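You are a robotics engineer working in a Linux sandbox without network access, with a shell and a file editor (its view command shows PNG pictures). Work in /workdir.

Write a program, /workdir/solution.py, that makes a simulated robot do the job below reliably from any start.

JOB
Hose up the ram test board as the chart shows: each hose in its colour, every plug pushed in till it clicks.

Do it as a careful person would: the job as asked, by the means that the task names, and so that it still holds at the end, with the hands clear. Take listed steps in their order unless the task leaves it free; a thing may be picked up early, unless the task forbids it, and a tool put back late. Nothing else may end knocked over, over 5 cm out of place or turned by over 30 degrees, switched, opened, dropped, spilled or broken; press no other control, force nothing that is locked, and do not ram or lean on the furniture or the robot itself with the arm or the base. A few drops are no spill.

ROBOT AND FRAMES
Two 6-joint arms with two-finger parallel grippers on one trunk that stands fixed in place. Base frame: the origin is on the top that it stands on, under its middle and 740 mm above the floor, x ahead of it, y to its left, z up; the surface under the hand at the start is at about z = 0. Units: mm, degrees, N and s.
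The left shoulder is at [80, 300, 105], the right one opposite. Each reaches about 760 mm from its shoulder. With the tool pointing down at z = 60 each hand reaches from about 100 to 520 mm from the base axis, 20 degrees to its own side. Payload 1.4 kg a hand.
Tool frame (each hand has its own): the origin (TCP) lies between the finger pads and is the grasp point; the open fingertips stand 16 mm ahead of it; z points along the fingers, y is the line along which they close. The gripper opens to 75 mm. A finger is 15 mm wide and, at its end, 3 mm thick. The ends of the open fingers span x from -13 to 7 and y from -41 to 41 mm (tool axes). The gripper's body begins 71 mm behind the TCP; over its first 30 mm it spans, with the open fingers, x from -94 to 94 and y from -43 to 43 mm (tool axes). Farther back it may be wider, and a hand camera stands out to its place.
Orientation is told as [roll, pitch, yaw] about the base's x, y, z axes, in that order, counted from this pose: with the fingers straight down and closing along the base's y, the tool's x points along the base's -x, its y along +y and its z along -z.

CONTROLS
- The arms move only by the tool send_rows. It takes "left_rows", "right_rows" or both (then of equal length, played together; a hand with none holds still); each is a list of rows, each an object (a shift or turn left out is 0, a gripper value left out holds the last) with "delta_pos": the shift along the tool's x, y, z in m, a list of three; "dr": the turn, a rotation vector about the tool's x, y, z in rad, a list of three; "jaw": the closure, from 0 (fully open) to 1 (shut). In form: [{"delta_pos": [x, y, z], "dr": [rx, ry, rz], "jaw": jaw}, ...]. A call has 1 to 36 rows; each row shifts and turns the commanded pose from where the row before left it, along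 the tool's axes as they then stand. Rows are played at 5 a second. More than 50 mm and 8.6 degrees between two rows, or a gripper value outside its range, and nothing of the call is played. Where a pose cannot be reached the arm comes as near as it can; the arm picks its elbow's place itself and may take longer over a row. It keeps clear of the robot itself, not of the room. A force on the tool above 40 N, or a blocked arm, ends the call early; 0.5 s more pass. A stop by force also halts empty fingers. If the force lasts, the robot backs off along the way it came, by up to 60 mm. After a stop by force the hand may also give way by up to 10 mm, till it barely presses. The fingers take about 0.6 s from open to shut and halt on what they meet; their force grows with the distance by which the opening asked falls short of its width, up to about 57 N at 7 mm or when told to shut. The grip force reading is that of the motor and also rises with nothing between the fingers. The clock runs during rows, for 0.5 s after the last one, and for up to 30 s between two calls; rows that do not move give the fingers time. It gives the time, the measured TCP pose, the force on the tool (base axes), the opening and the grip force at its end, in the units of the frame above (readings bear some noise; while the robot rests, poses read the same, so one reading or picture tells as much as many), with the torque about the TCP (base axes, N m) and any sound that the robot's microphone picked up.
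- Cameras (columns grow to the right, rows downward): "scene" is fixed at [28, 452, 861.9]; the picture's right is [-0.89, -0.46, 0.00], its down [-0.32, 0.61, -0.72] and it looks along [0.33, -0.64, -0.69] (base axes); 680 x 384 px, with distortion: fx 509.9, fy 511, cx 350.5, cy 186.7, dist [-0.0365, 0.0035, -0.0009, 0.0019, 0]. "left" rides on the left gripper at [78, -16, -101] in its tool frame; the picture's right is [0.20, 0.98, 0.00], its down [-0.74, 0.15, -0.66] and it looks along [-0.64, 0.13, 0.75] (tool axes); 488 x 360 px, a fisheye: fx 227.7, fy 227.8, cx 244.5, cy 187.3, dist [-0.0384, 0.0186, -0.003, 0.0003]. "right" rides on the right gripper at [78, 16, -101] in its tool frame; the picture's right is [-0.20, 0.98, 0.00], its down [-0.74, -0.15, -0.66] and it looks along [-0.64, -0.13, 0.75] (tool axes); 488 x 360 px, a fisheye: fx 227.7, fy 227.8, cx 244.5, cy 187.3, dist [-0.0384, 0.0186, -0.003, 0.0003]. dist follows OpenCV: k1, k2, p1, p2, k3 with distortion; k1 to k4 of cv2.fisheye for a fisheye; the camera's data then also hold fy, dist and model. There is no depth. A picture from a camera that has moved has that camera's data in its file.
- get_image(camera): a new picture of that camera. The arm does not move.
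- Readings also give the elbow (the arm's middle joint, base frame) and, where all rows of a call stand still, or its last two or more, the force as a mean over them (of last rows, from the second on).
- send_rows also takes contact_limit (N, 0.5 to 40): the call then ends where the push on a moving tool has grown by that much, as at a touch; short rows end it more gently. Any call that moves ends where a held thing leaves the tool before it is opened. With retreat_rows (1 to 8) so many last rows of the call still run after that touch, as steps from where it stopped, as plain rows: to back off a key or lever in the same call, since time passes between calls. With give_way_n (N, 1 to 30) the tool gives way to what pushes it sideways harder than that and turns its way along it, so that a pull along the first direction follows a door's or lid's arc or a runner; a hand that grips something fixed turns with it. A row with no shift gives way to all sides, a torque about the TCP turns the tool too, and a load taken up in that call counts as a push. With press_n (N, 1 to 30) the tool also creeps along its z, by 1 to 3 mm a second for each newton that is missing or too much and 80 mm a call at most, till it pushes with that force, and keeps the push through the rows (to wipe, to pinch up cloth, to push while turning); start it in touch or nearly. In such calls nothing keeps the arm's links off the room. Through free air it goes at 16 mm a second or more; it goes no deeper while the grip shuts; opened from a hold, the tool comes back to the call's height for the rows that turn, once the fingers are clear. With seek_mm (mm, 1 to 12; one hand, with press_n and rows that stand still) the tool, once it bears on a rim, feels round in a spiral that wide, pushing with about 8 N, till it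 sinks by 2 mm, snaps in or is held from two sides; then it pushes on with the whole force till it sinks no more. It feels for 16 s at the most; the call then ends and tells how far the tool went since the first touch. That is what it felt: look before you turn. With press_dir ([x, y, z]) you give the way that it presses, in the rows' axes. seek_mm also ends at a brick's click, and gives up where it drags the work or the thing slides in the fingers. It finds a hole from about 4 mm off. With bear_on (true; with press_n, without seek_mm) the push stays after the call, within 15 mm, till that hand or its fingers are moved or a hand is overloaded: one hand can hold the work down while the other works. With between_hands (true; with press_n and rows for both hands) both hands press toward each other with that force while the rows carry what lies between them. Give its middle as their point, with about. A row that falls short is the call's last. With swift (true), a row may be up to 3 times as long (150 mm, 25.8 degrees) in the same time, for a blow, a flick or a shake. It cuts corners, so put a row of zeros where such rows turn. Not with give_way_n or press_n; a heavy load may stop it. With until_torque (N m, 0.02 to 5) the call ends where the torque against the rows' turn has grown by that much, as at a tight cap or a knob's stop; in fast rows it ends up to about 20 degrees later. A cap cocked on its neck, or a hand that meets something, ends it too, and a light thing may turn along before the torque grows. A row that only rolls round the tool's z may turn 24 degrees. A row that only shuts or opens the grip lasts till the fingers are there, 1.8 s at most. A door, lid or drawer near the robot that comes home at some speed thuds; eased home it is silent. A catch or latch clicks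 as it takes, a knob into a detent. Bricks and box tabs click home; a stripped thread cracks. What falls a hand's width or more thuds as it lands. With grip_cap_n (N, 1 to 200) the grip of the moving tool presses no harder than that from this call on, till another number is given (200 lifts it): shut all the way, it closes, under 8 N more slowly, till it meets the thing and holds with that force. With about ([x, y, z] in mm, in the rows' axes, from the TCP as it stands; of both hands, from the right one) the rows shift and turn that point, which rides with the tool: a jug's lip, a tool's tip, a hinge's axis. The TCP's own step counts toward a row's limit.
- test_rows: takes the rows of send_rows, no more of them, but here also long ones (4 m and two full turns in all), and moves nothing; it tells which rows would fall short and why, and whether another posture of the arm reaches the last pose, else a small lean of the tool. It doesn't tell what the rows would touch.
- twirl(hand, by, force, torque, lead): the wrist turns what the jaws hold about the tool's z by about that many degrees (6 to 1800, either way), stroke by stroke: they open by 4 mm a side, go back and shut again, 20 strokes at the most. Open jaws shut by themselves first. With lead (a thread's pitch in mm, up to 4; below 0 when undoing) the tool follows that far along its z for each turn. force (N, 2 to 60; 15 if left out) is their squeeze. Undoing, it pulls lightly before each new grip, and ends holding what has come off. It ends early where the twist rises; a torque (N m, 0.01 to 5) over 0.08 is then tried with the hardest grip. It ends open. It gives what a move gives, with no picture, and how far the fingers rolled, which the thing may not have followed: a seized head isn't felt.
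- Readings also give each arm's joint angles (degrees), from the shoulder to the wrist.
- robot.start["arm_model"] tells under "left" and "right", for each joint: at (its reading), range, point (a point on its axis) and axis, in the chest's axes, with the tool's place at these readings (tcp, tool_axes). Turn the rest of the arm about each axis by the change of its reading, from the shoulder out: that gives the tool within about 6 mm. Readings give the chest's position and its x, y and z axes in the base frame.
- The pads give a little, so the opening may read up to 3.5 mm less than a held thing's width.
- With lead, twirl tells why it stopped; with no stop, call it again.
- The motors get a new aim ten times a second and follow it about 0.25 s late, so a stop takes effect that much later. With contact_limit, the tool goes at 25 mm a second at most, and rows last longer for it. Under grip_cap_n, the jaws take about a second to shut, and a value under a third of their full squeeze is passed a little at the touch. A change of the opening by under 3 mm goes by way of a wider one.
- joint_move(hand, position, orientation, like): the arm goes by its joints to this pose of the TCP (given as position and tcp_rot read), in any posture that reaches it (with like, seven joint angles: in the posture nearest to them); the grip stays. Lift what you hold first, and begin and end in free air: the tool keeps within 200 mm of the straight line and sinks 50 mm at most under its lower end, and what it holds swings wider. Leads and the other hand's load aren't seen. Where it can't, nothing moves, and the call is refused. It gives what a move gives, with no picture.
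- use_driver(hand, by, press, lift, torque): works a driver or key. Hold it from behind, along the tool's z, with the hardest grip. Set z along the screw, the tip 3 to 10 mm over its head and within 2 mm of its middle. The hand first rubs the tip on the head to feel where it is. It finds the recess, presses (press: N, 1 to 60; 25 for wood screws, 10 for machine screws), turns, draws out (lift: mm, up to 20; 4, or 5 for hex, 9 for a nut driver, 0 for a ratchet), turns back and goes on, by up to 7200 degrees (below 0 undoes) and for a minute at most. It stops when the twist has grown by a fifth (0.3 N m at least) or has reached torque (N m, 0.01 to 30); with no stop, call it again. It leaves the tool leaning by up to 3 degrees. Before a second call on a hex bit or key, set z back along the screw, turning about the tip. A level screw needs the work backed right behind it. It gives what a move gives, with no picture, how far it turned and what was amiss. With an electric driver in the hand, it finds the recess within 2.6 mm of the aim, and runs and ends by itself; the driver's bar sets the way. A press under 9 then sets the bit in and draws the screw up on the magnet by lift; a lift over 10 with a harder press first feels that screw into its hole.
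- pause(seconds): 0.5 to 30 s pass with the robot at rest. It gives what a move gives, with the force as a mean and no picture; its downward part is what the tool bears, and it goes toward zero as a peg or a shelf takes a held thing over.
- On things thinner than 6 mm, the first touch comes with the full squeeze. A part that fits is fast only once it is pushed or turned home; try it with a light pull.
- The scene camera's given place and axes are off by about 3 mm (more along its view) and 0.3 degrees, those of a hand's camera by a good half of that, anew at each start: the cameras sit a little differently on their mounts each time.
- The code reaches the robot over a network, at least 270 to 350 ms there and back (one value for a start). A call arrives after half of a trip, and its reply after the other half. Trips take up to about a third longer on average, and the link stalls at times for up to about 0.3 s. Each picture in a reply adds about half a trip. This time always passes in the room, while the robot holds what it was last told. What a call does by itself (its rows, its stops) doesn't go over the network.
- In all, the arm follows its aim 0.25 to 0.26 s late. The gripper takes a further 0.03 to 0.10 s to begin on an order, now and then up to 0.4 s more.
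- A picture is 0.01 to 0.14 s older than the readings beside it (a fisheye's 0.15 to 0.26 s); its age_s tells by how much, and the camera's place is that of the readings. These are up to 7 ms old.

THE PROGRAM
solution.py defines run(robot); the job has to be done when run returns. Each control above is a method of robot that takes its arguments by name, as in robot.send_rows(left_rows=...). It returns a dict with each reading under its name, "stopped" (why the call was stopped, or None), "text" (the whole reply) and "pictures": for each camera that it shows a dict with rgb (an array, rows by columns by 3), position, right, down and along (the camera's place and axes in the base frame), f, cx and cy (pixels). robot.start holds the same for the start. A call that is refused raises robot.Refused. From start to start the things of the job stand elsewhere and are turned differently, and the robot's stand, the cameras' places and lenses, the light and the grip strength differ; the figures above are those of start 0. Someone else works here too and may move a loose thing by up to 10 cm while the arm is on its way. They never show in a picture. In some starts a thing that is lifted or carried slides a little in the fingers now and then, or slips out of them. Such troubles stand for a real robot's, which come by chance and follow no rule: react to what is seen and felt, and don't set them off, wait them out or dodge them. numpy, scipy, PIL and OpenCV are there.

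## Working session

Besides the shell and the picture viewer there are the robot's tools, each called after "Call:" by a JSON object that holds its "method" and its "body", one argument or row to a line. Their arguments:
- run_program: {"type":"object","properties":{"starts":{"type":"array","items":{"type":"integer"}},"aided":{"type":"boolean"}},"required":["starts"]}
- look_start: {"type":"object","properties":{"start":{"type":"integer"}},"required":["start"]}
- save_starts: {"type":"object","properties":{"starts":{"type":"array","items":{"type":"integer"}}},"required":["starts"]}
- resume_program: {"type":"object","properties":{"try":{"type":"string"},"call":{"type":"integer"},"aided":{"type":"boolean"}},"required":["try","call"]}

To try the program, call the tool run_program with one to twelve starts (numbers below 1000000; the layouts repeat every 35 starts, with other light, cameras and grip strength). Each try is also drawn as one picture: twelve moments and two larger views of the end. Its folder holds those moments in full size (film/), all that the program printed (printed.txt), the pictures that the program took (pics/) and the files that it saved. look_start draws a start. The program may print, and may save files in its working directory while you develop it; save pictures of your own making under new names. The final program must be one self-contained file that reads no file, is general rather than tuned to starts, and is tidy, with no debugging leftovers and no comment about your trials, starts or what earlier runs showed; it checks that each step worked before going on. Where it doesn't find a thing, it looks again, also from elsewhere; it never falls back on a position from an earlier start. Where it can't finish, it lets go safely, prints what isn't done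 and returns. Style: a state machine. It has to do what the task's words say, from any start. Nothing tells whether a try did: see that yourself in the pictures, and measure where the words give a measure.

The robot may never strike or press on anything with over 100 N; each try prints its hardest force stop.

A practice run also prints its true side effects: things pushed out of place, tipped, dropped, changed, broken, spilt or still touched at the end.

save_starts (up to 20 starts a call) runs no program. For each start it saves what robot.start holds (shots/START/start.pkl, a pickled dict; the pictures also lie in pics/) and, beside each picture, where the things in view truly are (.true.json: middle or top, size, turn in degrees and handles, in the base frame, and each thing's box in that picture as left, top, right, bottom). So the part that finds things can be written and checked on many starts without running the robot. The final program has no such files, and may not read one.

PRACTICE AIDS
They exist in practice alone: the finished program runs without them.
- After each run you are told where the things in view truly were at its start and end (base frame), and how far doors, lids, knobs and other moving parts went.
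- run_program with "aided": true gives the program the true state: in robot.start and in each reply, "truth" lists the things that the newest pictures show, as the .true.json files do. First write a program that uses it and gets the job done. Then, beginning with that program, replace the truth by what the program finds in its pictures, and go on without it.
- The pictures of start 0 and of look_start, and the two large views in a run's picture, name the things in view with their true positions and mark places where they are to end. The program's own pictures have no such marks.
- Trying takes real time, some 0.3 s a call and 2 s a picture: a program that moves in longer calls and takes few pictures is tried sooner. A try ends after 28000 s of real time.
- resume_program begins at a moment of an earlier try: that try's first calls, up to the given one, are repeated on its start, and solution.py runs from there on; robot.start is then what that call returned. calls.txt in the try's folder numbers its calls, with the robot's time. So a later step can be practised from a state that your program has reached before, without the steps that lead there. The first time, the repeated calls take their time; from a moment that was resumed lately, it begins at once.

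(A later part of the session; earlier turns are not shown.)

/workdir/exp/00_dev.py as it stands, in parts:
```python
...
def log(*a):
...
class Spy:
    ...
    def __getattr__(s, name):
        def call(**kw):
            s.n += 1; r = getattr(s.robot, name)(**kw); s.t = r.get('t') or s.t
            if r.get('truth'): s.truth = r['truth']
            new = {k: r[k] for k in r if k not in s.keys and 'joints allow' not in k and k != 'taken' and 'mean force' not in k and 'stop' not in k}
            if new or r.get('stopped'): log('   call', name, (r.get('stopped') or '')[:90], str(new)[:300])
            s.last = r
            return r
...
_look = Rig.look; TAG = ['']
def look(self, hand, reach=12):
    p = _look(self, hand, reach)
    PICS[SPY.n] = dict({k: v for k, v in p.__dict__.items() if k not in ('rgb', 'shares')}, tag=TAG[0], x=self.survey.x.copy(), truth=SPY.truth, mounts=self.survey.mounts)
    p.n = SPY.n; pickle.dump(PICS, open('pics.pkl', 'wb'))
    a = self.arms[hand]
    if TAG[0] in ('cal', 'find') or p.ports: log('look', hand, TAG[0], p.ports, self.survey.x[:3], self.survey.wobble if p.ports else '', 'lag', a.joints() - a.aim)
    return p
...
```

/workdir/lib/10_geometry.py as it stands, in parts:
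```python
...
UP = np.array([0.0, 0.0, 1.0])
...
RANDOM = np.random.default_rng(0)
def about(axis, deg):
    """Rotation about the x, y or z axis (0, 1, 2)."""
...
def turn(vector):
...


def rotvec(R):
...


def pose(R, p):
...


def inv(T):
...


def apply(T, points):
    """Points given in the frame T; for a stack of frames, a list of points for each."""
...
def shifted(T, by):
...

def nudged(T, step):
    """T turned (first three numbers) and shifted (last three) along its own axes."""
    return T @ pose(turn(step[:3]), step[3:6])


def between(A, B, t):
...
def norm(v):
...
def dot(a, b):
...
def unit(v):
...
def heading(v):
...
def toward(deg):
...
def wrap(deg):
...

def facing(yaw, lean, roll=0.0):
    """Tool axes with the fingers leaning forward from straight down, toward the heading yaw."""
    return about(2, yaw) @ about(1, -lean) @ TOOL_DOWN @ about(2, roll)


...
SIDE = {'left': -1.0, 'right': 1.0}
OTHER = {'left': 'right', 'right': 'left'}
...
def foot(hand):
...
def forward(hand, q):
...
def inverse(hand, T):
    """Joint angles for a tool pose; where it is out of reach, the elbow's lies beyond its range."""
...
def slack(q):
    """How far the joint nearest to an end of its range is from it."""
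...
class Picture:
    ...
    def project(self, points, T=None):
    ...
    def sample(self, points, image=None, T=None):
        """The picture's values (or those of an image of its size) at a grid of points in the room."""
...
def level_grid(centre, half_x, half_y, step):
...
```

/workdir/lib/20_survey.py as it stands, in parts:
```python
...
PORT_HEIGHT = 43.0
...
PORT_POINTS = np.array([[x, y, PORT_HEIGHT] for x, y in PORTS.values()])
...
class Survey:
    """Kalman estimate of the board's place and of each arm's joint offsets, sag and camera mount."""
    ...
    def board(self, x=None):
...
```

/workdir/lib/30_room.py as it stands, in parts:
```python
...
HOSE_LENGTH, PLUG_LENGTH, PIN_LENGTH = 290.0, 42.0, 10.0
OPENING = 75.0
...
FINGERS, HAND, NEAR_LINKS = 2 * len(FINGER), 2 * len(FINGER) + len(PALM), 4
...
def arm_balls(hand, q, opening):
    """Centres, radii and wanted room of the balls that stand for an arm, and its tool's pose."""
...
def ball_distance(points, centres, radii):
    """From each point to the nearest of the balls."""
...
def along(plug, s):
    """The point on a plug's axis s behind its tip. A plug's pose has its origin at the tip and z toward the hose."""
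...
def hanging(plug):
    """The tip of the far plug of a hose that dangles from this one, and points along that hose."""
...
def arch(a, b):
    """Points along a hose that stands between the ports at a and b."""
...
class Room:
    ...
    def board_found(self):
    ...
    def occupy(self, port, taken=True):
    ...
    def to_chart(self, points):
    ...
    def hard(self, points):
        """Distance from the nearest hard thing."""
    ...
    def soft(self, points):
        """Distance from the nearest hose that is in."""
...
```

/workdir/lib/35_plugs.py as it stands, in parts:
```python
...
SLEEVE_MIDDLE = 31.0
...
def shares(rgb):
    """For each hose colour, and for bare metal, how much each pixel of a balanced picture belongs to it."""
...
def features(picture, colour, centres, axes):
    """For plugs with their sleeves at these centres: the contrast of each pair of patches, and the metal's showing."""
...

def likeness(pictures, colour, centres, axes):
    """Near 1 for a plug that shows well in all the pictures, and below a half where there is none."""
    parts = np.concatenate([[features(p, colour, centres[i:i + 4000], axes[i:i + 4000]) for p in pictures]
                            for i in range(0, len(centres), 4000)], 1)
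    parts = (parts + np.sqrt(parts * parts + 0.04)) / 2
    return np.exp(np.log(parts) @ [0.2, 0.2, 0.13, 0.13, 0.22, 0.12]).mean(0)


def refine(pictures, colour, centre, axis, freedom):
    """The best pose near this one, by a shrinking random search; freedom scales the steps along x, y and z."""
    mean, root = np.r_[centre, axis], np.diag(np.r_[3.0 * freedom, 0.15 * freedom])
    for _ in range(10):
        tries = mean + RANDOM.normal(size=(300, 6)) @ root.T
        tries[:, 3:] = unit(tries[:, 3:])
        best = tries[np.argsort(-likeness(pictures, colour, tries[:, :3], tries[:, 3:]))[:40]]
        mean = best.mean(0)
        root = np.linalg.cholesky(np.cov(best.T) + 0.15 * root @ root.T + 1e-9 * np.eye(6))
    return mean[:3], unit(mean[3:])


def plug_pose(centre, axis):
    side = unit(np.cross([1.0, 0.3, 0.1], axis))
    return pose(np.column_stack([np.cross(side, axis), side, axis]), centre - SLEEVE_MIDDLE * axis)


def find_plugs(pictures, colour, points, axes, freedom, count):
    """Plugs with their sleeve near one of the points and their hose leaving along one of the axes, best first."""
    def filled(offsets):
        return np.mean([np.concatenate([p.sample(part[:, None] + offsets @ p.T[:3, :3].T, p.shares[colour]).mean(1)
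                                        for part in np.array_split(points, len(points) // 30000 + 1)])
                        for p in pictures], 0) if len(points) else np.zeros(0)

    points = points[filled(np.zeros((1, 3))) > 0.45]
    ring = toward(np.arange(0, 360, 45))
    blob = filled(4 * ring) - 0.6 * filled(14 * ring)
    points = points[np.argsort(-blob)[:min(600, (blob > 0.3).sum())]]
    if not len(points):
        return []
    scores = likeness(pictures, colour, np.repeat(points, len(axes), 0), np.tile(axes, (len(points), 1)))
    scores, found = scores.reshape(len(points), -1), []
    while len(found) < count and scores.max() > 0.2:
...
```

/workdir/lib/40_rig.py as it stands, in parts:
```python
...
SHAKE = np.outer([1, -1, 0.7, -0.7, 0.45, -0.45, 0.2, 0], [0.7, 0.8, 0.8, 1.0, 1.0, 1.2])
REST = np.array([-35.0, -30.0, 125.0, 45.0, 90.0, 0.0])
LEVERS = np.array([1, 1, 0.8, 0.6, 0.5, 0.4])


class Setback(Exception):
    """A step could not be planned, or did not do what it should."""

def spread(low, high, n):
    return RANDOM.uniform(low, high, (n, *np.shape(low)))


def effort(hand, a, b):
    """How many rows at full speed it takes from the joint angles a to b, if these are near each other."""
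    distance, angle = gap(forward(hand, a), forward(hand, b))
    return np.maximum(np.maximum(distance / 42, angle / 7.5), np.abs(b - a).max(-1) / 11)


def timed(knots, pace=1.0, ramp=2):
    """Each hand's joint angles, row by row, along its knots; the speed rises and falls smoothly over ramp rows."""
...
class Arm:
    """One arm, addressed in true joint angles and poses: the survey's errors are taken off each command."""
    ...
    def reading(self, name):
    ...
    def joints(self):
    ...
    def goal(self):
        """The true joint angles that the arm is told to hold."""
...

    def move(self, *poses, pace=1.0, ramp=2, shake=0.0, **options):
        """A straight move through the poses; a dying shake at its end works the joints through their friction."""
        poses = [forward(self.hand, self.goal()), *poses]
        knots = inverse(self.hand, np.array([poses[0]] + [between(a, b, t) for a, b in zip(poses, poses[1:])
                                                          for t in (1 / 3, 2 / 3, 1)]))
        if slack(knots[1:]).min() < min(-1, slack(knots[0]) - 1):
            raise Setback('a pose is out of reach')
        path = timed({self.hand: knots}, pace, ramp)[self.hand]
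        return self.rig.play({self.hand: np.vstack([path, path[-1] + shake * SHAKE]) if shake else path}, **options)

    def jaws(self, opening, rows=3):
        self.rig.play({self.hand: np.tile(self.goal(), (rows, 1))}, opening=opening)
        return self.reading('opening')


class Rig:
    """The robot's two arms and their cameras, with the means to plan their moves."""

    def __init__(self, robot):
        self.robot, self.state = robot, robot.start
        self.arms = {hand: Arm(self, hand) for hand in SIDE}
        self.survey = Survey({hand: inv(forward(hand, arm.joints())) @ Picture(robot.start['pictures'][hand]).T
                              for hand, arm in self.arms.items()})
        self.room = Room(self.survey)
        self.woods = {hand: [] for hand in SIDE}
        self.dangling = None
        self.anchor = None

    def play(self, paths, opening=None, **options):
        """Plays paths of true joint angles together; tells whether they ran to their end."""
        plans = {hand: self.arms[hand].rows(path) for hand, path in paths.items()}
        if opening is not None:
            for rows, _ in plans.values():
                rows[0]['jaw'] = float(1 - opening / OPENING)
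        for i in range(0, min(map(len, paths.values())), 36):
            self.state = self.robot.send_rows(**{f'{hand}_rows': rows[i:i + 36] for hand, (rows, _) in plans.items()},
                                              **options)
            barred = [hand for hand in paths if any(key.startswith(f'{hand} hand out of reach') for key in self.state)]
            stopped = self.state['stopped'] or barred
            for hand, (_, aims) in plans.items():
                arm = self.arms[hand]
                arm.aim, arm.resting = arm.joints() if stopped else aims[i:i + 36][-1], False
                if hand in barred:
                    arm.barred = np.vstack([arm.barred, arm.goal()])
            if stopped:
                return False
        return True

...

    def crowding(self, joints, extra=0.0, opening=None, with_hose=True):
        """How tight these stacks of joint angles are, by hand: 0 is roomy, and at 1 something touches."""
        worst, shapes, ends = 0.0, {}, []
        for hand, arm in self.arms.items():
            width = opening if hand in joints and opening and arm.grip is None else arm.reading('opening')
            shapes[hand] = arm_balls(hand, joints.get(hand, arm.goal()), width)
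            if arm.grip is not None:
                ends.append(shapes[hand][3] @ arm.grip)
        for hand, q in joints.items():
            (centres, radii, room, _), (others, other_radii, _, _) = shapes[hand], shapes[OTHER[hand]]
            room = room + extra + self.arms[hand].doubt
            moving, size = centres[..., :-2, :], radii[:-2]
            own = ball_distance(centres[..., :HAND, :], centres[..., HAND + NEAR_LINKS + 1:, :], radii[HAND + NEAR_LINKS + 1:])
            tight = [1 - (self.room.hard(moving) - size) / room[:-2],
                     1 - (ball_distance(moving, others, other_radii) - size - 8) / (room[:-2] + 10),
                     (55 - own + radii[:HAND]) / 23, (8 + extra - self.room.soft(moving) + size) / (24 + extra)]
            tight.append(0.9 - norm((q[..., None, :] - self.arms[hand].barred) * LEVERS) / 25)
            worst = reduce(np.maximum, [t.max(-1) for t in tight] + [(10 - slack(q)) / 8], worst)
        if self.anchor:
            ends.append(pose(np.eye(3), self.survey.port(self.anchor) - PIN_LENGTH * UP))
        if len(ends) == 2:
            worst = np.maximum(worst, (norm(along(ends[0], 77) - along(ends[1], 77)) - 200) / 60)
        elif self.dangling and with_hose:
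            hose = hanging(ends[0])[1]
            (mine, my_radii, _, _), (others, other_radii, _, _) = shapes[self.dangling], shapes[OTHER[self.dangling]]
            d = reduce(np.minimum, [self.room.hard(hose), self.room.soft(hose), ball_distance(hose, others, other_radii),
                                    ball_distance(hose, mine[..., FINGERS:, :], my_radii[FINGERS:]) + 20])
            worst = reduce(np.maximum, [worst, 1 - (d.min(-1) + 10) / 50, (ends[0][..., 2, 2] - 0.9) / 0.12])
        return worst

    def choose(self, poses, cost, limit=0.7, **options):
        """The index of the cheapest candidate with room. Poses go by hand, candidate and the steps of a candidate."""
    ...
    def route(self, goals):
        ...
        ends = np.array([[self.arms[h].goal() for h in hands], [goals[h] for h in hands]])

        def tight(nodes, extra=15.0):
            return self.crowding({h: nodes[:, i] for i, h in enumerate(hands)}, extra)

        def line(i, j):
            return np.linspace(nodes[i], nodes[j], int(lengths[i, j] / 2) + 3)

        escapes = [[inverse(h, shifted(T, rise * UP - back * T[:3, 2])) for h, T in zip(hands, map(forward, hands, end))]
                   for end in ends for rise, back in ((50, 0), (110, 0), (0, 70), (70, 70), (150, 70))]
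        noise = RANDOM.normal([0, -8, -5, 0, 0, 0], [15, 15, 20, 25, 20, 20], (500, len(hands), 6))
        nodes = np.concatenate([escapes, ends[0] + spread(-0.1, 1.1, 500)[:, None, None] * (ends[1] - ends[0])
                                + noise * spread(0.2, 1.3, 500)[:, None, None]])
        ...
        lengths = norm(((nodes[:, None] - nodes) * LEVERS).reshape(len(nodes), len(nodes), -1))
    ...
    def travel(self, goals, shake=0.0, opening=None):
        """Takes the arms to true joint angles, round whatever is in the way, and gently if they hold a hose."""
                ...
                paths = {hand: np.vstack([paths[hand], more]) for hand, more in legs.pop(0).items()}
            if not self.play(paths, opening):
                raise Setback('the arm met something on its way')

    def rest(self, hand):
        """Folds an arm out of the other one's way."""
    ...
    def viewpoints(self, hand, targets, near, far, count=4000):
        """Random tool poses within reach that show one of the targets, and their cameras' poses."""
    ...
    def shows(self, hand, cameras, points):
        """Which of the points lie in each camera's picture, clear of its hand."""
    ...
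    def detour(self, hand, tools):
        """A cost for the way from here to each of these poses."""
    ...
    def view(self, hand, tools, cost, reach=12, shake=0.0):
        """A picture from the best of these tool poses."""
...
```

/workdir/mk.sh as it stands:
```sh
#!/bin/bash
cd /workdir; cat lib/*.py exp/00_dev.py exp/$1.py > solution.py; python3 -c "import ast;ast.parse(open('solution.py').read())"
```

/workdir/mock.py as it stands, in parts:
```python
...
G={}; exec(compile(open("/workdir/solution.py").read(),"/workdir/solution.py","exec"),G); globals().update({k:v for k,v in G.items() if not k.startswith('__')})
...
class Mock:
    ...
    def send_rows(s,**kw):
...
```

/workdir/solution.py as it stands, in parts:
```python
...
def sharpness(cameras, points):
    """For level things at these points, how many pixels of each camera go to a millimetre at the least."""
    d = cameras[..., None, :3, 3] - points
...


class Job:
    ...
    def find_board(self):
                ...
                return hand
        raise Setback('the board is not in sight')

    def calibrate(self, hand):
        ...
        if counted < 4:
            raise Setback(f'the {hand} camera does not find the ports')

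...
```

```bash
cd /workdir; python3 - <<'E'
import re
def sub(path, old, new, count=1):
    s=open(path).read(); assert old in s, (path, old); open(path,'w').write(s.replace(old,new,count))
# geometry
sub('lib/10_geometry.py','''def nudged(T, step):''','''def backed(T, by):
    return shifted(T, -by * T[..., :3, 2])


def nudged(T, step):''')
sub('lib/10_geometry.py','''def facing(yaw''','''def spread(low, high, n):
    return RANDOM.uniform(low, high, (n, *np.shape(low)))


def sphere(n):
    """Directions spread evenly all round."""
    z = np.linspace(-1, 1, n)[:, None]
    return toward(137.508 * np.arange(n)) * np.sqrt(1 - z * z) + z * UP


def facing(yaw''')
sub('lib/40_rig.py','''def spread(low, high, n):
    return RANDOM.uniform(low, high, (n, *np.shape(low)))


''','')
# room
s=open('lib/30_room.py').read()
s+='''

    def cuts(self, points, ends, balls):
        """Whether the lines from near these points to their ends pass through a hard thing or one of the balls."""
        line = (points + 18 * unit(ends - points))[..., None, :]
        line = line + np.linspace(0, 1, 30)[:, None] ** 1.5 * (ends[..., None, :] - line)
        return (np.minimum(ball_distance(line, *balls), np.where(line[..., 2] > 12, self.hard(line), 9)) < 1).any(-1)
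'''
open('lib/30_room.py','w').write(s.replace('999.0)\n\n\n    def cuts','999.0)\n\n    def cuts'))
# plugs
s=open('lib/35_plugs.py').read()
s=s[:s.index('def likeness')]+'''def likeness(pictures, colour, centres, axes):
    """Near 1 for a plug that shows well in all the pictures, and about a half or less where there is none."""
    parts = np.concatenate([[features(p, colour, centres[i:i + 4000], axes[i:i + 4000]) for p in pictures]
                            for i in range(0, len(centres), 4000)], 1)
    parts = (parts + np.sqrt(parts * parts + 0.04)) / 2
    return np.exp((np.log(parts) @ [0.2, 0.2, 0.11, 0.11, 0.2, 0.18]).mean(0))


def plug_pose(centre, axis):
    side = unit(np.cross(UP + [1e-6, 0, 0], axis))
    return pose(np.column_stack([np.cross(side, axis), side, axis]), centre - SLEEVE_MIDDLE * axis)


def score_of(pictures, colour, plug):
    return likeness(pictures, colour, along(plug, SLEEVE_MIDDLE)[None], plug[None, :3, 2])[0]


def refine(pictures, colour, plug, level=False):
    """The best pose near this one, by a shrinking random search; a level plug keeps its height."""
    freedom = np.array([1, 1, 0 if level else 1])
    mean, root = np.r_[along(plug, SLEEVE_MIDDLE), plug[:3, 2]], np.diag(np.r_[3.0 * freedom, 0.15 * freedom])
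    for _ in range(10):
        tries = mean + RANDOM.normal(size=(300, 6)) @ root.T
        tries[:, 3:] = unit(tries[:, 3:])
        best = tries[np.argsort(-likeness(pictures, colour, tries[:, :3], tries[:, 3:]))[:40]]
        mean = best.mean(0)
        root = np.linalg.cholesky(np.cov(best.T) + 0.15 * root @ root.T + 1e-9 * np.eye(6))
    return plug_pose(mean[:3], unit(mean[3:]))


def find_plugs(pictures, colour, points, axes, count, level=False):
    """Scores and poses of plugs with their sleeve near one of the points and their hose along one of the axes."""
    def filled(offsets):
        return np.min([np.concatenate([p.sample(part[:, None] + offsets @ p.T[:3, :3].T, p.shares[colour]).mean(1)
                                       for part in np.array_split(points, len(points) // 30000 + 1)])
                       for p in pictures], 0) if len(points) else np.zeros(0)

    points = points[filled(np.zeros((1, 3))) > 0.4]
    ring = toward(np.arange(0, 360, 45))
    blob = filled(4 * ring) - 0.6 * filled(14 * ring)
    points = points[np.argsort(-blob)[:min(600, (blob > 0.25).sum())]]
    if not len(points):
        return []
    scores = likeness(pictures, colour, np.repeat(points, len(axes), 0), np.tile(axes, (len(points), 1)))
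    scores, found = scores.reshape(len(points), -1), []
    while len(found) < count and scores.max() > 0.25:
        i, j = np.unravel_index(scores.argmax(), scores.shape)
        plug = refine(pictures, colour, plug_pose(points[i], axes[j]), level)
        found.append((score_of(pictures, colour, plug), plug))
        scores[(norm(points - points[i]) < 8) | (norm(points - along(plug, SLEEVE_MIDDLE)) < 14)] = 0
    return sorted(found, key=lambda item: -item[0])


def clutter(picture, plug):
    """How much of the places for the fingers, on both sides of a lying plug, is taken by hoses."""
    places = apply(plug, [[4, side * y, s] for side in (1, -1) for y in (11, 14, 17) for s in (16, 21, 26, 31)])
    return sum(picture.sample(places[None], picture.shares[colour]).mean() for colour in ('orange', 'blue', 'black'))


def hidden(picture, points, room):
    """Whether each point lies outside the picture, or behind something."""
    eye, off = picture.T[:3, 3], picture.project(points) - picture.centre
    outside = (norm(off) > 0.485 * picture.rgb.shape[1]) | (off[..., 1] < 3 - picture.centre[1])
    centres, radii = (np.concatenate(parts) for parts in zip(*picture.arms))
    far = norm(centres - eye) > radii + 25
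    return outside | room.cuts(points, eye + 0 * points, (centres[far], radii[far]))


# ---------------------------------------------------------------- holding plugs

BITE, SLANT = 23.5, 58.0
HEADINGS = np.arange(-180.0, 180.0, 5.0)


def grip_at(slant, depth=6.0):
    """A plug's pose in the tool's frame. When the plug stands upright, the fingers lean by slant from straight down."""
    R = np.swapaxes(facing(0, slant), -1, -2)
    return pose(R, np.array([-5, 0, depth]) - BITE * R[..., 2])


def squeezed(grip):
    """The pose that a plug between the open fingers takes when they shut."""
    R = facing(0, slant_of(grip)).T
    return pose(R, along(grip, BITE) * [1, 0, 1] - BITE * R[:, 2])


def slant_of(grip):
    return np.degrees(np.arctan2(-grip[..., 0, 2], -grip[..., 2, 2]))


def suits_ports(grip):
    """Only at about this slant do both the hand's body and its camera stay clear when a plug is pushed in."""
    return (np.abs(slant_of(grip) - SLANT) < 7.5) & (norm(along(grip, BITE)) < 25)


def holding(plugs, headings, grip):
    """Tool poses that hold plugs with this grip, turned about the plugs' axes."""
    return plugs @ pose(about(2, headings), np.zeros(3)) @ inv(grip)


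def twist(plugs, far_headings, finals, span):
    """By how much a hose ends up twisted that hangs from these plugs and is taken by its far plug at these headings.

    Finals are the headings that the near and the far plug end with, and span that of the way between their ports."""
    start = heading(plugs[..., :3, 2])
    across = (toward(start + 90)[..., None, :] @ plugs[..., :3, :3])[..., 0, :]
    return wrap(finals[0] + heading(across) - start - 90) + wrap(finals[1] - far_headings) - 2 * wrap(span - start)
'''
open('lib/35_plugs.py','w').write(s)
# rig
p='lib/40_rig.py'
s=open(p).read()
a=s.index("    def move(self, *poses"); b=s.index("class Rig:")
s=s[:a]+'''    def move(self, *poses, pace=1.0, ramp=2, shake=0.0, **options):
        """A straight move through the poses; a dying shake at its end works the joints through their friction."""
        poses = [forward(self.hand, self.goal()), *poses]
        knots = inverse(self.hand, np.array([poses[0]] + [between(a, b, t) for a, b in zip(poses, poses[1:])
                                                          for t in (1 / 3, 2 / 3, 1)]))
        if slack(knots[1:]).min() < min(-1, slack(knots[0]) - 1):
            raise Setback('a pose is out of reach')
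        path = timed({self.hand: knots}, pace, ramp)[self.hand]
        self.rig.play({self.hand: np.vstack([path, path[-1] + shake * SHAKE]) if shake else path}, **options)

    def settle(self, tool, **options):
        """Goes to a pose as exactly as the joints allow; returns by how much the command has to lie off it."""
        bias = np.zeros(3)
        for attempt in range(3):
            self.move(shifted(tool, bias), pace=0.5, shake=0.7 if attempt else 1.0, **options)
            miss = tool[:3, 3] - self.tool()[:3, 3]
            if norm(miss) < 1.3 or attempt == 2:
                break
            bias += 0.7 * miss
        return bias

    def jaws(self, opening):
        """Opens the fingers so wide, or shuts them; returns the opening that they come to."""
        if opening:
            self.grip = None
        self.rig.play({self.hand: np.tile(self.goal(), (3, 1))}, opening=opening)
        return self.reading('opening')

    def press(self, direction, force, radius):
        """Feels for the hole under the held plug and pushes it in; tells whether it clicked."""
        reply = self.rig.take(self.rig.robot.send_rows(
            **{f'{self.hand}_rows': [{}] * 3}, press_n=force, seek_mm=radius,
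            press_dir=(direction @ forward(self.hand, self.goal())[:3, :3]).tolist()))
        self.aim = self.joints()
        return 'snap' in str(reply.get('heard'))


'''+s[b:]
a=s.index("    def play(self, paths"); b=s.index("    def look(self, hand")
s=s[:a]+'''    def take(self, reply):
        self.state = reply
        return reply

    def check_grips(self):
        for hand, arm in self.arms.items():
            if arm.grip is not None and arm.reading('opening') < HOSE_GRIP:
                arm.grip = None
                raise Setback(f'the plug has slipped from the {hand} hand')
            if arm.grip is not None and arm.reading('opening') < PLUG_GRIP and suits_ports(arm.grip):
                arm.grip = backed(arm.grip, 30)
                raise Setback(f'the plug has slid through the {hand} hand')

    def play(self, paths, opening=None, **options):
        """Plays paths of true joint angles together."""
        plans = {hand: self.arms[hand].rows(path) for hand, path in paths.items()}
        if opening is not None:
            for rows, _ in plans.values():
                rows[0]['jaw'] = float(1 - opening / OPENING)
        for i in range(0, min(map(len, paths.values())), 36):
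            reply = self.take(self.robot.send_rows(
                **{f'{hand}_rows': rows[i:i + 36] for hand, (rows, _) in plans.items()}, **options))
            barred = [hand for hand in paths if any(key.startswith(f'{hand} hand out of reach') for key in reply)]
            stopped = reply['stopped'] or barred
            for hand, (_, aims) in plans.items():
                arm = self.arms[hand]
                arm.aim, arm.resting = arm.joints() if stopped else aims[i:i + 36][-1], False
                if hand in barred:
                    arm.barred = np.vstack([arm.barred, arm.goal()])
            self.check_grips()
            if stopped:
                raise Setback('a move was cut short')

    def pause(self, seconds):
        self.take(self.robot.pause(seconds=seconds))
        self.check_grips()

'''+s[b:]
s=s.replace("LEVERS = np.array([1, 1, 0.8, 0.6, 0.5, 0.4])","LEVERS = np.array([1, 1, 0.8, 0.6, 0.5, 0.4])\nHOSE_GRIP, PLUG_GRIP, MORE_THAN_PLUG = 2.0, 10.0, 17.8")
s=s.replace("        self.dangling = None\n","        self.dangling, self.drift = None, np.zeros(3)\n")
s=s.replace("opening=None, with_hose=True):","opening=None, reaching=False):")
a=s.index("        elif self.dangling and with_hose:"); b=s.index("        return worst\n")
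s=s[:a]+'''        elif self.dangling and ends:
            hose = hanging(ends[0])[1]
            hose = hose + np.linspace(0, 1, hose.shape[-2])[:, None] * self.drift
            (mine, my_radii, _, _), (others, other_radii, _, _) = shapes[self.dangling], shapes[OTHER[self.dangling]]
            d = reduce(np.minimum, [self.room.hard(hose), self.room.soft(hose),
                                    ball_distance(hose, mine[..., FINGERS:, :], my_radii[FINGERS:]) + 20,
                                    np.inf if reaching else ball_distance(hose, others, other_radii)])
            worst = reduce(np.maximum, [worst, 1 - (d.min(-1) + 10) / 50, (ends[0][..., 2, 2] - 0.9) / 0.12])
'''+s[b:]
s=s.replace("shifted(T, rise * UP - back * T[:3, 2])","shifted(backed(T, back), rise * UP)")
s=s.replace('''            if not self.play(paths, opening):
                raise Setback('the arm met something on its way')
''','''            self.play(paths, opening)
''')
open(p,'w').write(s)
E
cat > lib/70_job.py <<'E'


# ---------------------------------------------------------------- the job

# The chart: each hose's colour and the ports for the left and the right hand, in an order that keeps the hands' way free.
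HOSES = [('black', 'OUT', 'P'), ('orange', 'B1', 'NOSE1'), ('blue', 'A1', 'TAIL1'), ('blue', 'A2', 'TAIL2'),
         ('orange', 'B2', 'NOSE2')]
USUAL_HEADING = {'left': -35.0, 'right': 65.0}
HOVER, HIGH_OVER_PORT, SAG_UNDER_PUSH = 55.0, 95.0, 2.0
DIRECTIONS = sphere(300)
PATIENCE = 25


def sharpness(cameras, points):
    """For level things at these points, how many pixels of each camera go to a millimetre at the least."""
    d = cameras[..., None, :3, 3] - points
    return 228 * d[..., 2] / dot(d, d)


class Job:
    """A state machine: each state is a method that returns the next one, or raises a Setback."""

    def __init__(self, robot):
        self.rig = Rig(robot)
        self.arms, self.survey, self.room = self.rig.arms, self.rig.survey, self.rig.room
        self.hoses, self.leads, self.setbacks = list(HOSES), [], 0
        self.cells = self.unseen = self.chosen = None
        self.uncalibrated = list(SIDE)

    def run(self):
        state = self.decide
        while state:
            try:
                state = state()
            except (Setback, self.rig.robot.Refused) as trouble:
                print(f'{state.__name__}: {trouble}')
                self.setbacks += 1
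                state = None if state == self.finish else self.decide if self.setbacks < PATIENCE else self.finish
        for colour, *ports in self.hoses:
            print(f'Not done: the {colour} hose from {ports[0]} to {ports[1]}')

    @property
    def colour(self):
        return self.hoses[0][0]

    def port_for(self, hand):
        """The port that this hand's plug is to go into."""
        ports = dict(zip(SIDE, self.hoses[0][1:]))
        return ports[OTHER[hand] if ports[hand] == self.rig.anchor else hand]

    def holders(self):
        return [hand for hand, arm in self.arms.items() if arm.grip is not None]

    def decide(self):
        """Chooses the next state from where the two plugs of the hose in work are."""
        held, anchor = self.holders(), self.rig.anchor
        self.rig.dangling, self.rig.drift = held[0] if len(held) == 1 and not anchor else None, np.zeros(3)
        if self.cells is None:
            return self.find_board
        if self.uncalibrated:
            return self.calibrate
        if not self.hoses:
            return self.finish
        if not held:
            return self.search
        if self.rig.dangling:
            return self.hand_over
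        if not all(suits_ports(self.arms[hand].grip) for hand in held):
            return self.lay_down if anchor else self.let_go
        return self.plug_second if anchor else self.plug_first

    # ------------------------------------------------ getting to know the board and the arms

    def find_board(self):
        rig = self.rig
        for hand in SIDE:
            rig.rest(hand)
        for hand, y in (('left', -30), ('right', -200), ('left', -120), ('right', -60), ('right', -290), ('left', 90)):
            rig.rest(OTHER[hand])
            area = level_grid([320, y, PORT_HEIGHT], 140, 140, 35).reshape(-1, 3)
            tools, cameras = rig.viewpoints(hand, [320, y, PORT_HEIGHT], 260, 400)
            cover = rig.shows(hand, cameras, area) & (sharpness(cameras, area) > 0.4)
            if rig.view(hand, tools, -20 * cover.mean(1), reach=300).ports:
                self.room.board_found()
                x, y = self.survey.board()[:2, 3]
                self.cells = level_grid([(x + 230) / 2, y, 7.5], (x + 370) / 2, 420, 28).reshape(-1, 3)
                self.unseen = self.likely()
                self.uncalibrated = [hand, OTHER[hand]]
                return self.decide
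        raise Setback('the board is not in sight')

    def calibrate(self):
        """Looks at the ports from many postures, to learn where an arm truly is."""
        rig, hand, seen, counted = self.rig, self.uncalibrated[0], [], 0
        rig.rest(OTHER[hand])
        while counted < 8 and len(seen) < 14:
            ports = apply(self.survey.board(), PORT_POINTS)
            tools, cameras = rig.viewpoints(hand, ports, 170, 330)
            shown = (rig.shows(hand, cameras, ports) & (sharpness(cameras, ports) > 0.5)).sum(1)
            novelty = np.min([norm(inverse(hand, tools) - q) for q in seen] + [np.full(len(tools), 100)], 0)
            picture = rig.view(hand, tools, -np.minimum(shown, 8) - novelty / 15, 60 if counted < 2 else 16, shake=0.7)
            seen.append(picture.q)
            counted += picture.ports > 0
            self.arms[hand].doubt = [25, 15, 8, 4, 0][min(counted, 4)]
        if counted < 4:
            raise Setback(f'the {hand} camera does not find the ports')
        self.uncalibrated.remove(hand)
        return self.decide

    # ------------------------------------------------ finding and picking up a plug

    def likely(self):
        """How likely a loose plug that can be taken is in each cell of the table."""
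        x, y, _ = apply(inv(self.survey.board()), self.cells).T
        clear = reduce(np.minimum, [norm((self.cells - foot(hand))[:, :2]) - 70 for hand in SIDE],
                       self.room.to_chart(self.cells) - 20) > 0
        if self.rig.anchor:
            return 1.0 * clear * (norm(self.cells - self.survey.port(self.rig.anchor)) < 300)
        return clear * np.where(np.abs(y) > 150, 1, 0.25) * np.interp(self.cells[:, 0], [0, 100, 380, 600], [0.3, 1, 1, 0.3])

    def look_around(self):
        """Takes the picture that shows most of what is unseen, and notes the plugs in it."""
        rig, options = self.rig, []
        for hand in SIDE:
            tools, cameras = rig.viewpoints(hand, self.cells[self.unseen > 0.3 * self.unseen.max()], 220, 380)
            cover = rig.shows(hand, cameras, self.cells) & (sharpness(cameras, self.cells) > 0.52)
            cost = 4 * self.arms[hand].resting - cover @ self.unseen / 4
            options.append((rig.choose({hand: tools}, cost, limit=0.5, extra=8.0)[1], hand, tools, cost))
        _, hand, tools, cost = min(options, key=lambda option: option[0])
        rig.rest(OTHER[hand])
        picture = rig.view(hand, tools, cost)
        seen = (sharpness(picture.T, self.cells) > 0.48) & ~hidden(picture, self.cells, self.room)
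        self.unseen *= np.where(seen, 0.1, 0.93)
        self.note(picture)

    def note(self, picture):
        """Adds the plugs that a picture shows to the leads."""
        anchor, middle = self.rig.anchor, self.cells.mean(0)
        points = level_grid(middle, *(self.cells.max(0) - middle)[:2] + 30, 2.5).reshape(-1, 3)
        points = points[sharpness(picture.T, points) > 0.35] + 20 * bool(anchor) * UP
        points = points[self.room.to_chart(points) > 20]
        axes = toward(np.arange(0, 360, 15))
        if anchor:
            axes = DIRECTIONS[(DIRECTIONS[:, 2] > 0) & (DIRECTIONS[:, 2] < 0.9)][::2]
        else:
            points = points[self.room.hard(points + 10 * UP) > 12]
        for colour in {hose[0] for hose in self.hoses[:1 if anchor else None]}:
            for score, plug in find_plugs([picture], colour, points, axes, 6, level=not anchor):
                if score > 0.55 and not hidden(picture, along(plug, np.array([[10], [30], [55]])), self.room).any():
                    self.leads.append((colour, plug, 12 * max(0.85 - score, 0) + 6 * clutter(picture, plug)))

    def forget(self, plug):
        self.leads = [lead for lead in self.leads if norm(along(lead[1], BITE) - along(plug, BITE)) > 18]

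    def belongs(self, plug):
        """Whether a plug can be the free one of a hose that has one plug in."""
        if not self.rig.anchor:
            return True
        way = self.survey.port(self.rig.anchor) + 80 * UP - along(plug, PLUG_LENGTH)
        return 40 < norm(way) < HOSE_LENGTH and dot(unit(way), plug[:3, 2]) > 0.35

    def grasp(self, hand, plug):
        """The best tool pose for taking a lying or standing plug, and its cost."""
        slants = np.r_[53:64:2.5, 70:125:8, -120:-55:8]
        headings, slants = (a.ravel() for a in np.meshgrid(HEADINGS, slants))
        grips = grip_at(slants, 9.5 if plug[2, 2] < 0.35 else 7.0)
        tools = holding(plug, headings, grips)
        cost = np.where(suits_ports(grips), np.abs(slants - SLANT) / 5, 12 + np.abs(np.abs(slants) - 90) / 20)
        cost += 8 * np.abs(tools[:, 2, 1]) + 20 * np.maximum(tools[:, 2, 2] + 0.3, 0)
        raised = shifted(tools, (5 + max(7.5 - along(plug, BITE)[2], 0)) * UP)
        best, cost = self.rig.choose({hand: np.stack([backed(raised, HOVER), raised], 1)}, cost, opening=30.0)
        return None if best is None else tools[best], cost

    def search(self):
        """Looks over the table till a plug of the wanted colour shows that a hand can take."""
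        hands = list(SIDE)
        if self.rig.anchor:
            for hand in SIDE:
                self.rig.rest(hand)
            hands = [hand for hand in SIDE if self.best_seat(hand, grip_at(SLANT)) is not None] or hands
        options = [(cost + self.grasp(hand, plug)[1], hand, plug) for colour, plug, cost in self.leads
                   if colour == self.colour and self.belongs(plug) for hand in hands]
        cost, *self.chosen = min(options, key=lambda option: option[0], default=[np.inf])
        left_to_see = self.unseen.sum() / self.likely().sum()
        if cost < np.interp(left_to_see, [0.1, 0.15, 0.6], [99, 9, 4.5]):
            return self.pick
        if left_to_see < 0.1:
            self.leads, self.unseen = [], self.likely()
            raise Setback(f'no {self.colour} plug is to be seen within reach')
        self.look_around()
        return self.search

    def inspect(self, hand, guess, radius):
        """A plug's exact pose from two near views, and those pictures."""
        rig, pictures, centre = self.rig, [], along(guess, SLEEVE_MIDDLE)
        other = self.arms[OTHER[hand]]
        balls = arm_balls(other.hand, other.goal(), other.reading('opening'))[:2]
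        for _ in range(2):
            tools, cameras = rig.viewpoints(hand, centre, 160, 220)
            eyes = cameras[:, :3, 3]
            d = unit(eyes - centre)
            backdrop = centre - d * (centre[2] / np.maximum(d[:, 2:], 0.2))
            cost = 12 * np.maximum(np.abs(d @ guess[:3, 2]) - 0.5, 0) + 12 * np.maximum(0.45 - d[:, 2], 0)
            cost += 8 * self.room.cuts(backdrop, eyes, balls) + 3 * (self.room.hard(backdrop + 30 * UP) < 25)
            cost += 6 * (~rig.shows(hand, cameras, along(guess, np.array([[-15], [85]])))).sum(1)
            cost += sum(25 * np.maximum(d @ unit(p.T[:3, 3] - centre) - 0.72, 0) for p in pictures)
            pictures.append(rig.view(hand, tools, cost, shake=0.7))
        steps = np.arange(-radius, radius + 1, 3.0)
        points = centre + np.stack(np.meshgrid(steps, steps, steps), -1).reshape(-1, 3)
        points = points[(points[:, 2] > 0) & (norm(points - centre) < radius)]
        found = find_plugs(pictures, self.colour, points, DIRECTIONS[DIRECTIONS @ guess[:3, 2] > 0.6], 3)
        found = [(norm(along(plug, SLEEVE_MIDDLE) - centre) / 200 - score, plug) for score, plug in found
                 if score > 0.58 and self.belongs(plug)]
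        if not found:
            raise Setback(f'the {self.colour} plug is not where it was expected')
        return min(found, key=lambda item: item[0])[1], pictures

    def take(self, hand, plug, pictures, tool, opening):
        """Goes over a plug, makes sure that it is still there, and shuts the fingers on it."""
        rig, arm = self.rig, self.arms[hand]
        rig.travel({hand: inverse(hand, backed(tool, HOVER))}, shake=0.7, opening=45.0)
        pictures = [*pictures, rig.look(hand)]
        exact = refine(pictures, self.colour, plug)
        if score_of(pictures[-1:], self.colour, exact) < 0.5:
            raise Setback(f'the {self.colour} plug has moved')
        tool = shifted(tool, along(exact, BITE) - along(plug, BITE))
        tool = pose(turn(np.degrees(np.cross(plug[:3, 2], exact[:3, 2]))) @ tool[:3, :3], tool[:3, 3])
        inward = unit(tool[:3, 2] - dot(tool[:3, 2], exact[:3, 2]) * exact[:3, 2])
        bias = arm.settle(shifted(tool, -20 * inward), opening=opening)
        arm.move(shifted(tool, bias), pace=0.15, shake=0.3)
        grip = squeezed(inv(arm.tool()) @ exact)
        if not PLUG_GRIP < arm.jaws(0) < MORE_THAN_PLUG:
            arm.jaws(opening)
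            arm.move(shifted(tool, -20 * inward), backed(tool, HOVER), pace=0.5)
            raise Setback('the fingers did not shut on the plug alone')
        arm.grip = grip

    def pick(self):
        rig, (hand, guess) = self.rig, self.chosen
        arm = self.arms[hand]
        rig.rest(OTHER[hand])
        self.forget(guess)
        near = norm(self.cells - guess[:3, 3]) < (150 if rig.anchor else 100)
        self.unseen = np.maximum(self.unseen, near * self.likely())
        plug, pictures = self.inspect(hand, guess, 45)
        tool, _ = self.grasp(hand, plug)
        if tool is None:
            raise Setback('the plug cannot be reached')
        self.take(hand, plug, pictures, tool, 27.0)
        self.unseen = np.maximum(self.unseen, self.likely() * (norm(self.cells - along(plug, 150)) < 260))
        arm.move(shifted(tool, 50 * UP + 10 * plug[:3, 2]), pace=0.4)
        if not rig.anchor:
            self.hoist(hand, plug)
        return self.decide

    def high_poses(self, hand, count):
        """Random tool poses in which a hose would hang free from this hand, with the poses of its plug."""
        tools = pose(facing(spread(-150, 150, count), spread(-20, 85, count), spread(-100, 100, count)),
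                     spread([50, -560, 220], [480, 420, 400], count))
        tools = np.concatenate([forward(hand, self.arms[hand].goal())[None], tools])
        tools = tools[slack(inverse(hand, tools)) > 7]
        plugs = tools @ self.arms[hand].grip
        return tools[plugs[:, 2, 2] < 0.95], plugs[plugs[:, 2, 2] < 0.95]

    def hoist(self, hand, plug):
        """Lifts a hose over where it lies, so that its far end is dragged along its own line."""
        rig = self.rig
        tools, plugs = self.high_poses(hand, 60000)
        tips = hanging(plugs)[0]
        cost = norm(tips - along(plug, 130) - 30 * UP) / 30 + 2 * rig.detour(hand, tools)
        rig.dangling = hand
        best, _ = rig.choose({hand: tools}, cost)
        rig.dangling = None
        if best is not None:
            rig.travel({hand: inverse(hand, tools[best])})

    # ------------------------------------------------ getting both plugs into the hands

    def twist_cost(self, holder, plugs, headings):
        near, far = (self.survey.port(self.port_for(hand)) for hand in (holder, OTHER[holder]))
        finals = USUAL_HEADING[holder], USUAL_HEADING[OTHER[holder]]
        return suits_ports(self.arms[holder].grip) * (twist(plugs, headings, finals, heading(far - near)) / 80) ** 2

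    def meeting(self, holder, grip, tilt):
        """Tool poses for the holder and for the other hand, which is at the hanging plug with this grip."""
        rig, other = self.rig, OTHER[holder]
        tools, plugs = self.high_poses(holder, 80000)
        tips = hanging(plugs)[0]
        some = RANDOM.choice(np.flatnonzero((tips[:, 2] > 40) & (tips[:, 2] < 170)), 40000)
        tools, plugs, tips, headings = tools[some], plugs[some], tips[some], spread(-180, 180, len(some))
        tilts = spread([-tilt, -tilt, 0], [tilt, tilt, 0], len(some))
        others = holding(pose(Rot.from_rotvec(tilts, degrees=True).as_matrix(), tips), headings, grip)
        cost = (self.twist_cost(holder, plugs, headings) + rig.detour(holder, tools) + norm(tilts) / 15
                + 3 * (self.room.hard(tips * [1, 1, 0] + 60 * UP) < 55) + self.setbacks * spread(0, 0.3, len(some))
                + np.maximum(22 - slack(inverse(other, others)), 0) / 4)
        best, _ = rig.choose({holder: np.stack([tools, tools], 1), other: np.stack([backed(others, HOVER), others], 1)},
                             cost, extra=12.0, opening=45.0, reaching=True)
        if best is None:
            raise Setback('there is no place where the hands can meet')
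        return {holder: inverse(holder, tools[best]), other: inverse(other, others[best])}

    def hand_over(self):
        """One hand lets the hose hang, and the other one takes its far plug."""
        rig, holder = self.rig, self.rig.dangling
        taker, grip = OTHER[holder], grip_at(SLANT)
        rig.rest(taker)
        rig.travel({holder: self.meeting(holder, grip, 0)[holder]})
        rig.pause(10)
        held = self.arms[holder].tool() @ self.arms[holder].grip
        guess = pose(np.eye(3), hanging(held)[0])
        plug, pictures = self.inspect(taker, guess, 60)
        rig.drift = plug[:3, 3] - guess[:3, 3]
        tools = holding(plug, HEADINGS, grip)
        cost = self.twist_cost(holder, held, heading(tools[:, :3, 2]))
        best, _ = rig.choose({taker: np.stack([backed(tools, HOVER), tools], 1)}, cost, opening=45.0, reaching=True)
        if best is None:
            raise Setback('the hanging plug cannot be reached')
        self.take(taker, plug, pictures, tools[best], 40.0)
        return self.decide

    def let_go(self):
        """A hand whose grip does not suit the ports lets its plug hang from the other hand."""
        hand = min(SIDE, key=lambda hand: suits_ports(self.arms[hand].grip))
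        arm = self.arms[hand]
        self.rig.travel(self.meeting(OTHER[hand], arm.grip, 45))
        arm.jaws(45)
        arm.move(backed(arm.tool(), HOVER), pace=0.5)
        return self.decide

    # ------------------------------------------------ plugging in

    def seats(self, hand, grip):
        """For each heading the tool's poses high over its port, half way down, with the plug home, and drawn back."""
        plugs = pose(about(2, HEADINGS) @ about(1, SAG_UNDER_PUSH), self.survey.port(self.port_for(hand)) - PIN_LENGTH * UP)
        home = plugs @ inv(grip)
        return np.stack([shifted(home, HIGH_OVER_PORT * UP), shifted(home, 45 * UP), home, backed(home, HOVER)], 1)

    def best_seat(self, hand, grip):
        seats = self.seats(hand, grip)
        best, _ = self.rig.choose({hand: seats}, np.abs(HEADINGS - USUAL_HEADING[hand]) / 60, limit=0.85, opening=26.0)
        return None if best is None else seats[best]

    def push_in(self, hand, home):
        """Brings the plug down into its port till it clicks, lets go and draws the hand back."""
        arm, port = self.arms[hand], self.port_for(hand)
        ahead = toward(heading(home[:3, 2]))
        arm.move(shifted(home, 25 * UP), pace=0.6)
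        for offset in (0, 4, -4, 0):
            over = shifted(home, (PIN_LENGTH + 6) * UP + offset * ahead)
            arm.settle(over)
            if arm.press(-UP, 15, 6):
                break
            self.rig.check_grips()
            arm.move(shifted(arm.tool(), (PIN_LENGTH + 8) * UP), pace=0.3)
        else:
            arm.move(shifted(home, HIGH_OVER_PORT * UP), pace=0.6)
            arm.grip = backed(arm.grip, 30)
            raise Setback(f'the plug does not go into {port}')
        if self.rig.anchor:
            self.room.links.append(self.hoses.pop(0)[1:])
            self.setbacks = 0
        self.rig.anchor = None if self.rig.anchor else port
        self.room.occupy(port)
        arm.jaws(26)
        arm.move(backed(arm.tool(), HOVER), pace=0.5)

    def plug_first(self):
        """Both hands carry the hose over the board, and the right one plugs in."""
        rig, left, count = self.rig, self.arms['left'], 20000
        seats = self.seats('right', self.arms['right'].grip)
        port = self.survey.port(self.port_for('left'))
        places = port + (HIGH_OVER_PORT - PIN_LENGTH) * UP + spread([-90, -40, -20], [30, 90, 60], count) * spread(0, 1, count)[:, None]
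        headings, rights = spread(-100, 40, count), RANDOM.integers(len(seats), size=count)
        waits = holding(pose(np.eye(3), places), headings, left.grip)
        cost = (np.abs(HEADINGS[rights] - USUAL_HEADING['right']) + np.abs(headings - USUAL_HEADING['left'])) / 60
        best, _ = rig.choose({'left': np.stack([waits] * 4, 1), 'right': seats[rights]},
                             cost + norm(places - port) / 60, limit=0.85)
        if best is None:
            raise Setback('the port cannot be reached')
        rig.travel({'left': inverse('left', waits[best]), 'right': inverse('right', seats[rights[best], 0])})
        self.push_in('right', seats[rights[best], 2])
        return self.decide

    def plug_second(self):
        rig, (hand,) = self.rig, self.holders()
        rig.rest(OTHER[hand])
        seat = self.best_seat(hand, self.arms[hand].grip)
        if seat is None:
            return self.lay_down
        rig.travel({hand: inverse(hand, seat[0])})
        self.push_in(hand, seat[2])
        return self.decide

    def lay_down(self):
        """Stands the free plug on the table, where a hand that reaches its port can take it anew."""
        rig, (hand,), count = self.rig, self.holders(), 3000
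        arm, anchor = self.arms[hand], self.survey.port(rig.anchor)
        rig.rest(OTHER[hand])
        takers = [h for h in SIDE if self.best_seat(h, grip_at(SLANT)) is not None] or [OTHER[hand]]
        spots = []
        for bearing in np.arange(0, 360, 12):
            tip = anchor * [1, 1, 0] - 215 * toward(bearing) + 3 * UP
            plug = pose(about(2, bearing) @ about(1, 35), tip)
            if self.room.hard(tip + 40 * UP) > 35 and self.room.soft(arch(anchor, tip)[:15] * [1, 1, 0.8]).min() > 10:
                tilts = Rot.from_rotvec(spread([-25, -30, 0], [25, 30, 0], count), degrees=True)
                tools = holding(plug @ pose(tilts.as_matrix(), np.zeros(3)), spread(-180, 180, count), arm.grip)
                best, cost = rig.choose({hand: np.stack([shifted(tools, 70 * UP), shifted(tools, 4 * UP)], 1)},
                                        np.degrees(tilts.magnitude()) / 12)
                if best is not None:
                    spots.append((cost + min(self.grasp(taker, plug)[1] for taker in takers), tools[best], plug))
        if not spots:
            raise Setback('there is no place to put the plug down')
        _, tool, plug = min(spots, key=lambda spot: spot[0])
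        rig.travel({hand: inverse(hand, shifted(tool, 70 * UP))})
        arm.move(tool, pace=0.4)
        arm.jaws(40)
        self.leads.append((self.colour, plug, 0.0))
        self.unseen = np.maximum(self.unseen, self.likely())
        arm.move(backed(tool, HOVER), pace=0.4)
        return self.decide

    def finish(self):
        """Lowers and lets go of whatever is still held, and takes both hands away from the work."""
        for hand in self.holders():
            arm = self.arms[hand]
            lower = shifted(arm.tool(), -np.outer(np.arange(0, 300, 10), UP))
            clear = self.rig.crowding({hand: inverse(hand, lower)}, reaching=True) < 0.8
            arm.move(lower[max(np.argmin(np.r_[clear, False]) - 1, 0)], pace=0.5)
            arm.jaws(45)
        for hand in SIDE:
            self.rig.rest(hand)
E
cat > lib/90_main.py <<'E'


def run(robot):
    Job(robot).run()
E
cat > exp/e5.py <<'E'

def run(robot):
    robot = Spy(robot); job = Job(robot); global JOB; JOB = job
    try: job.run()
    except Exception: log(traceback.format_exc())
    log('END left', len(job.hoses), 'real', round(time.time() - T0), 'cpu', round(time.process_time()))
E
python3 - <<'E'
s=open('/workdir/exp/00_dev.py').read()
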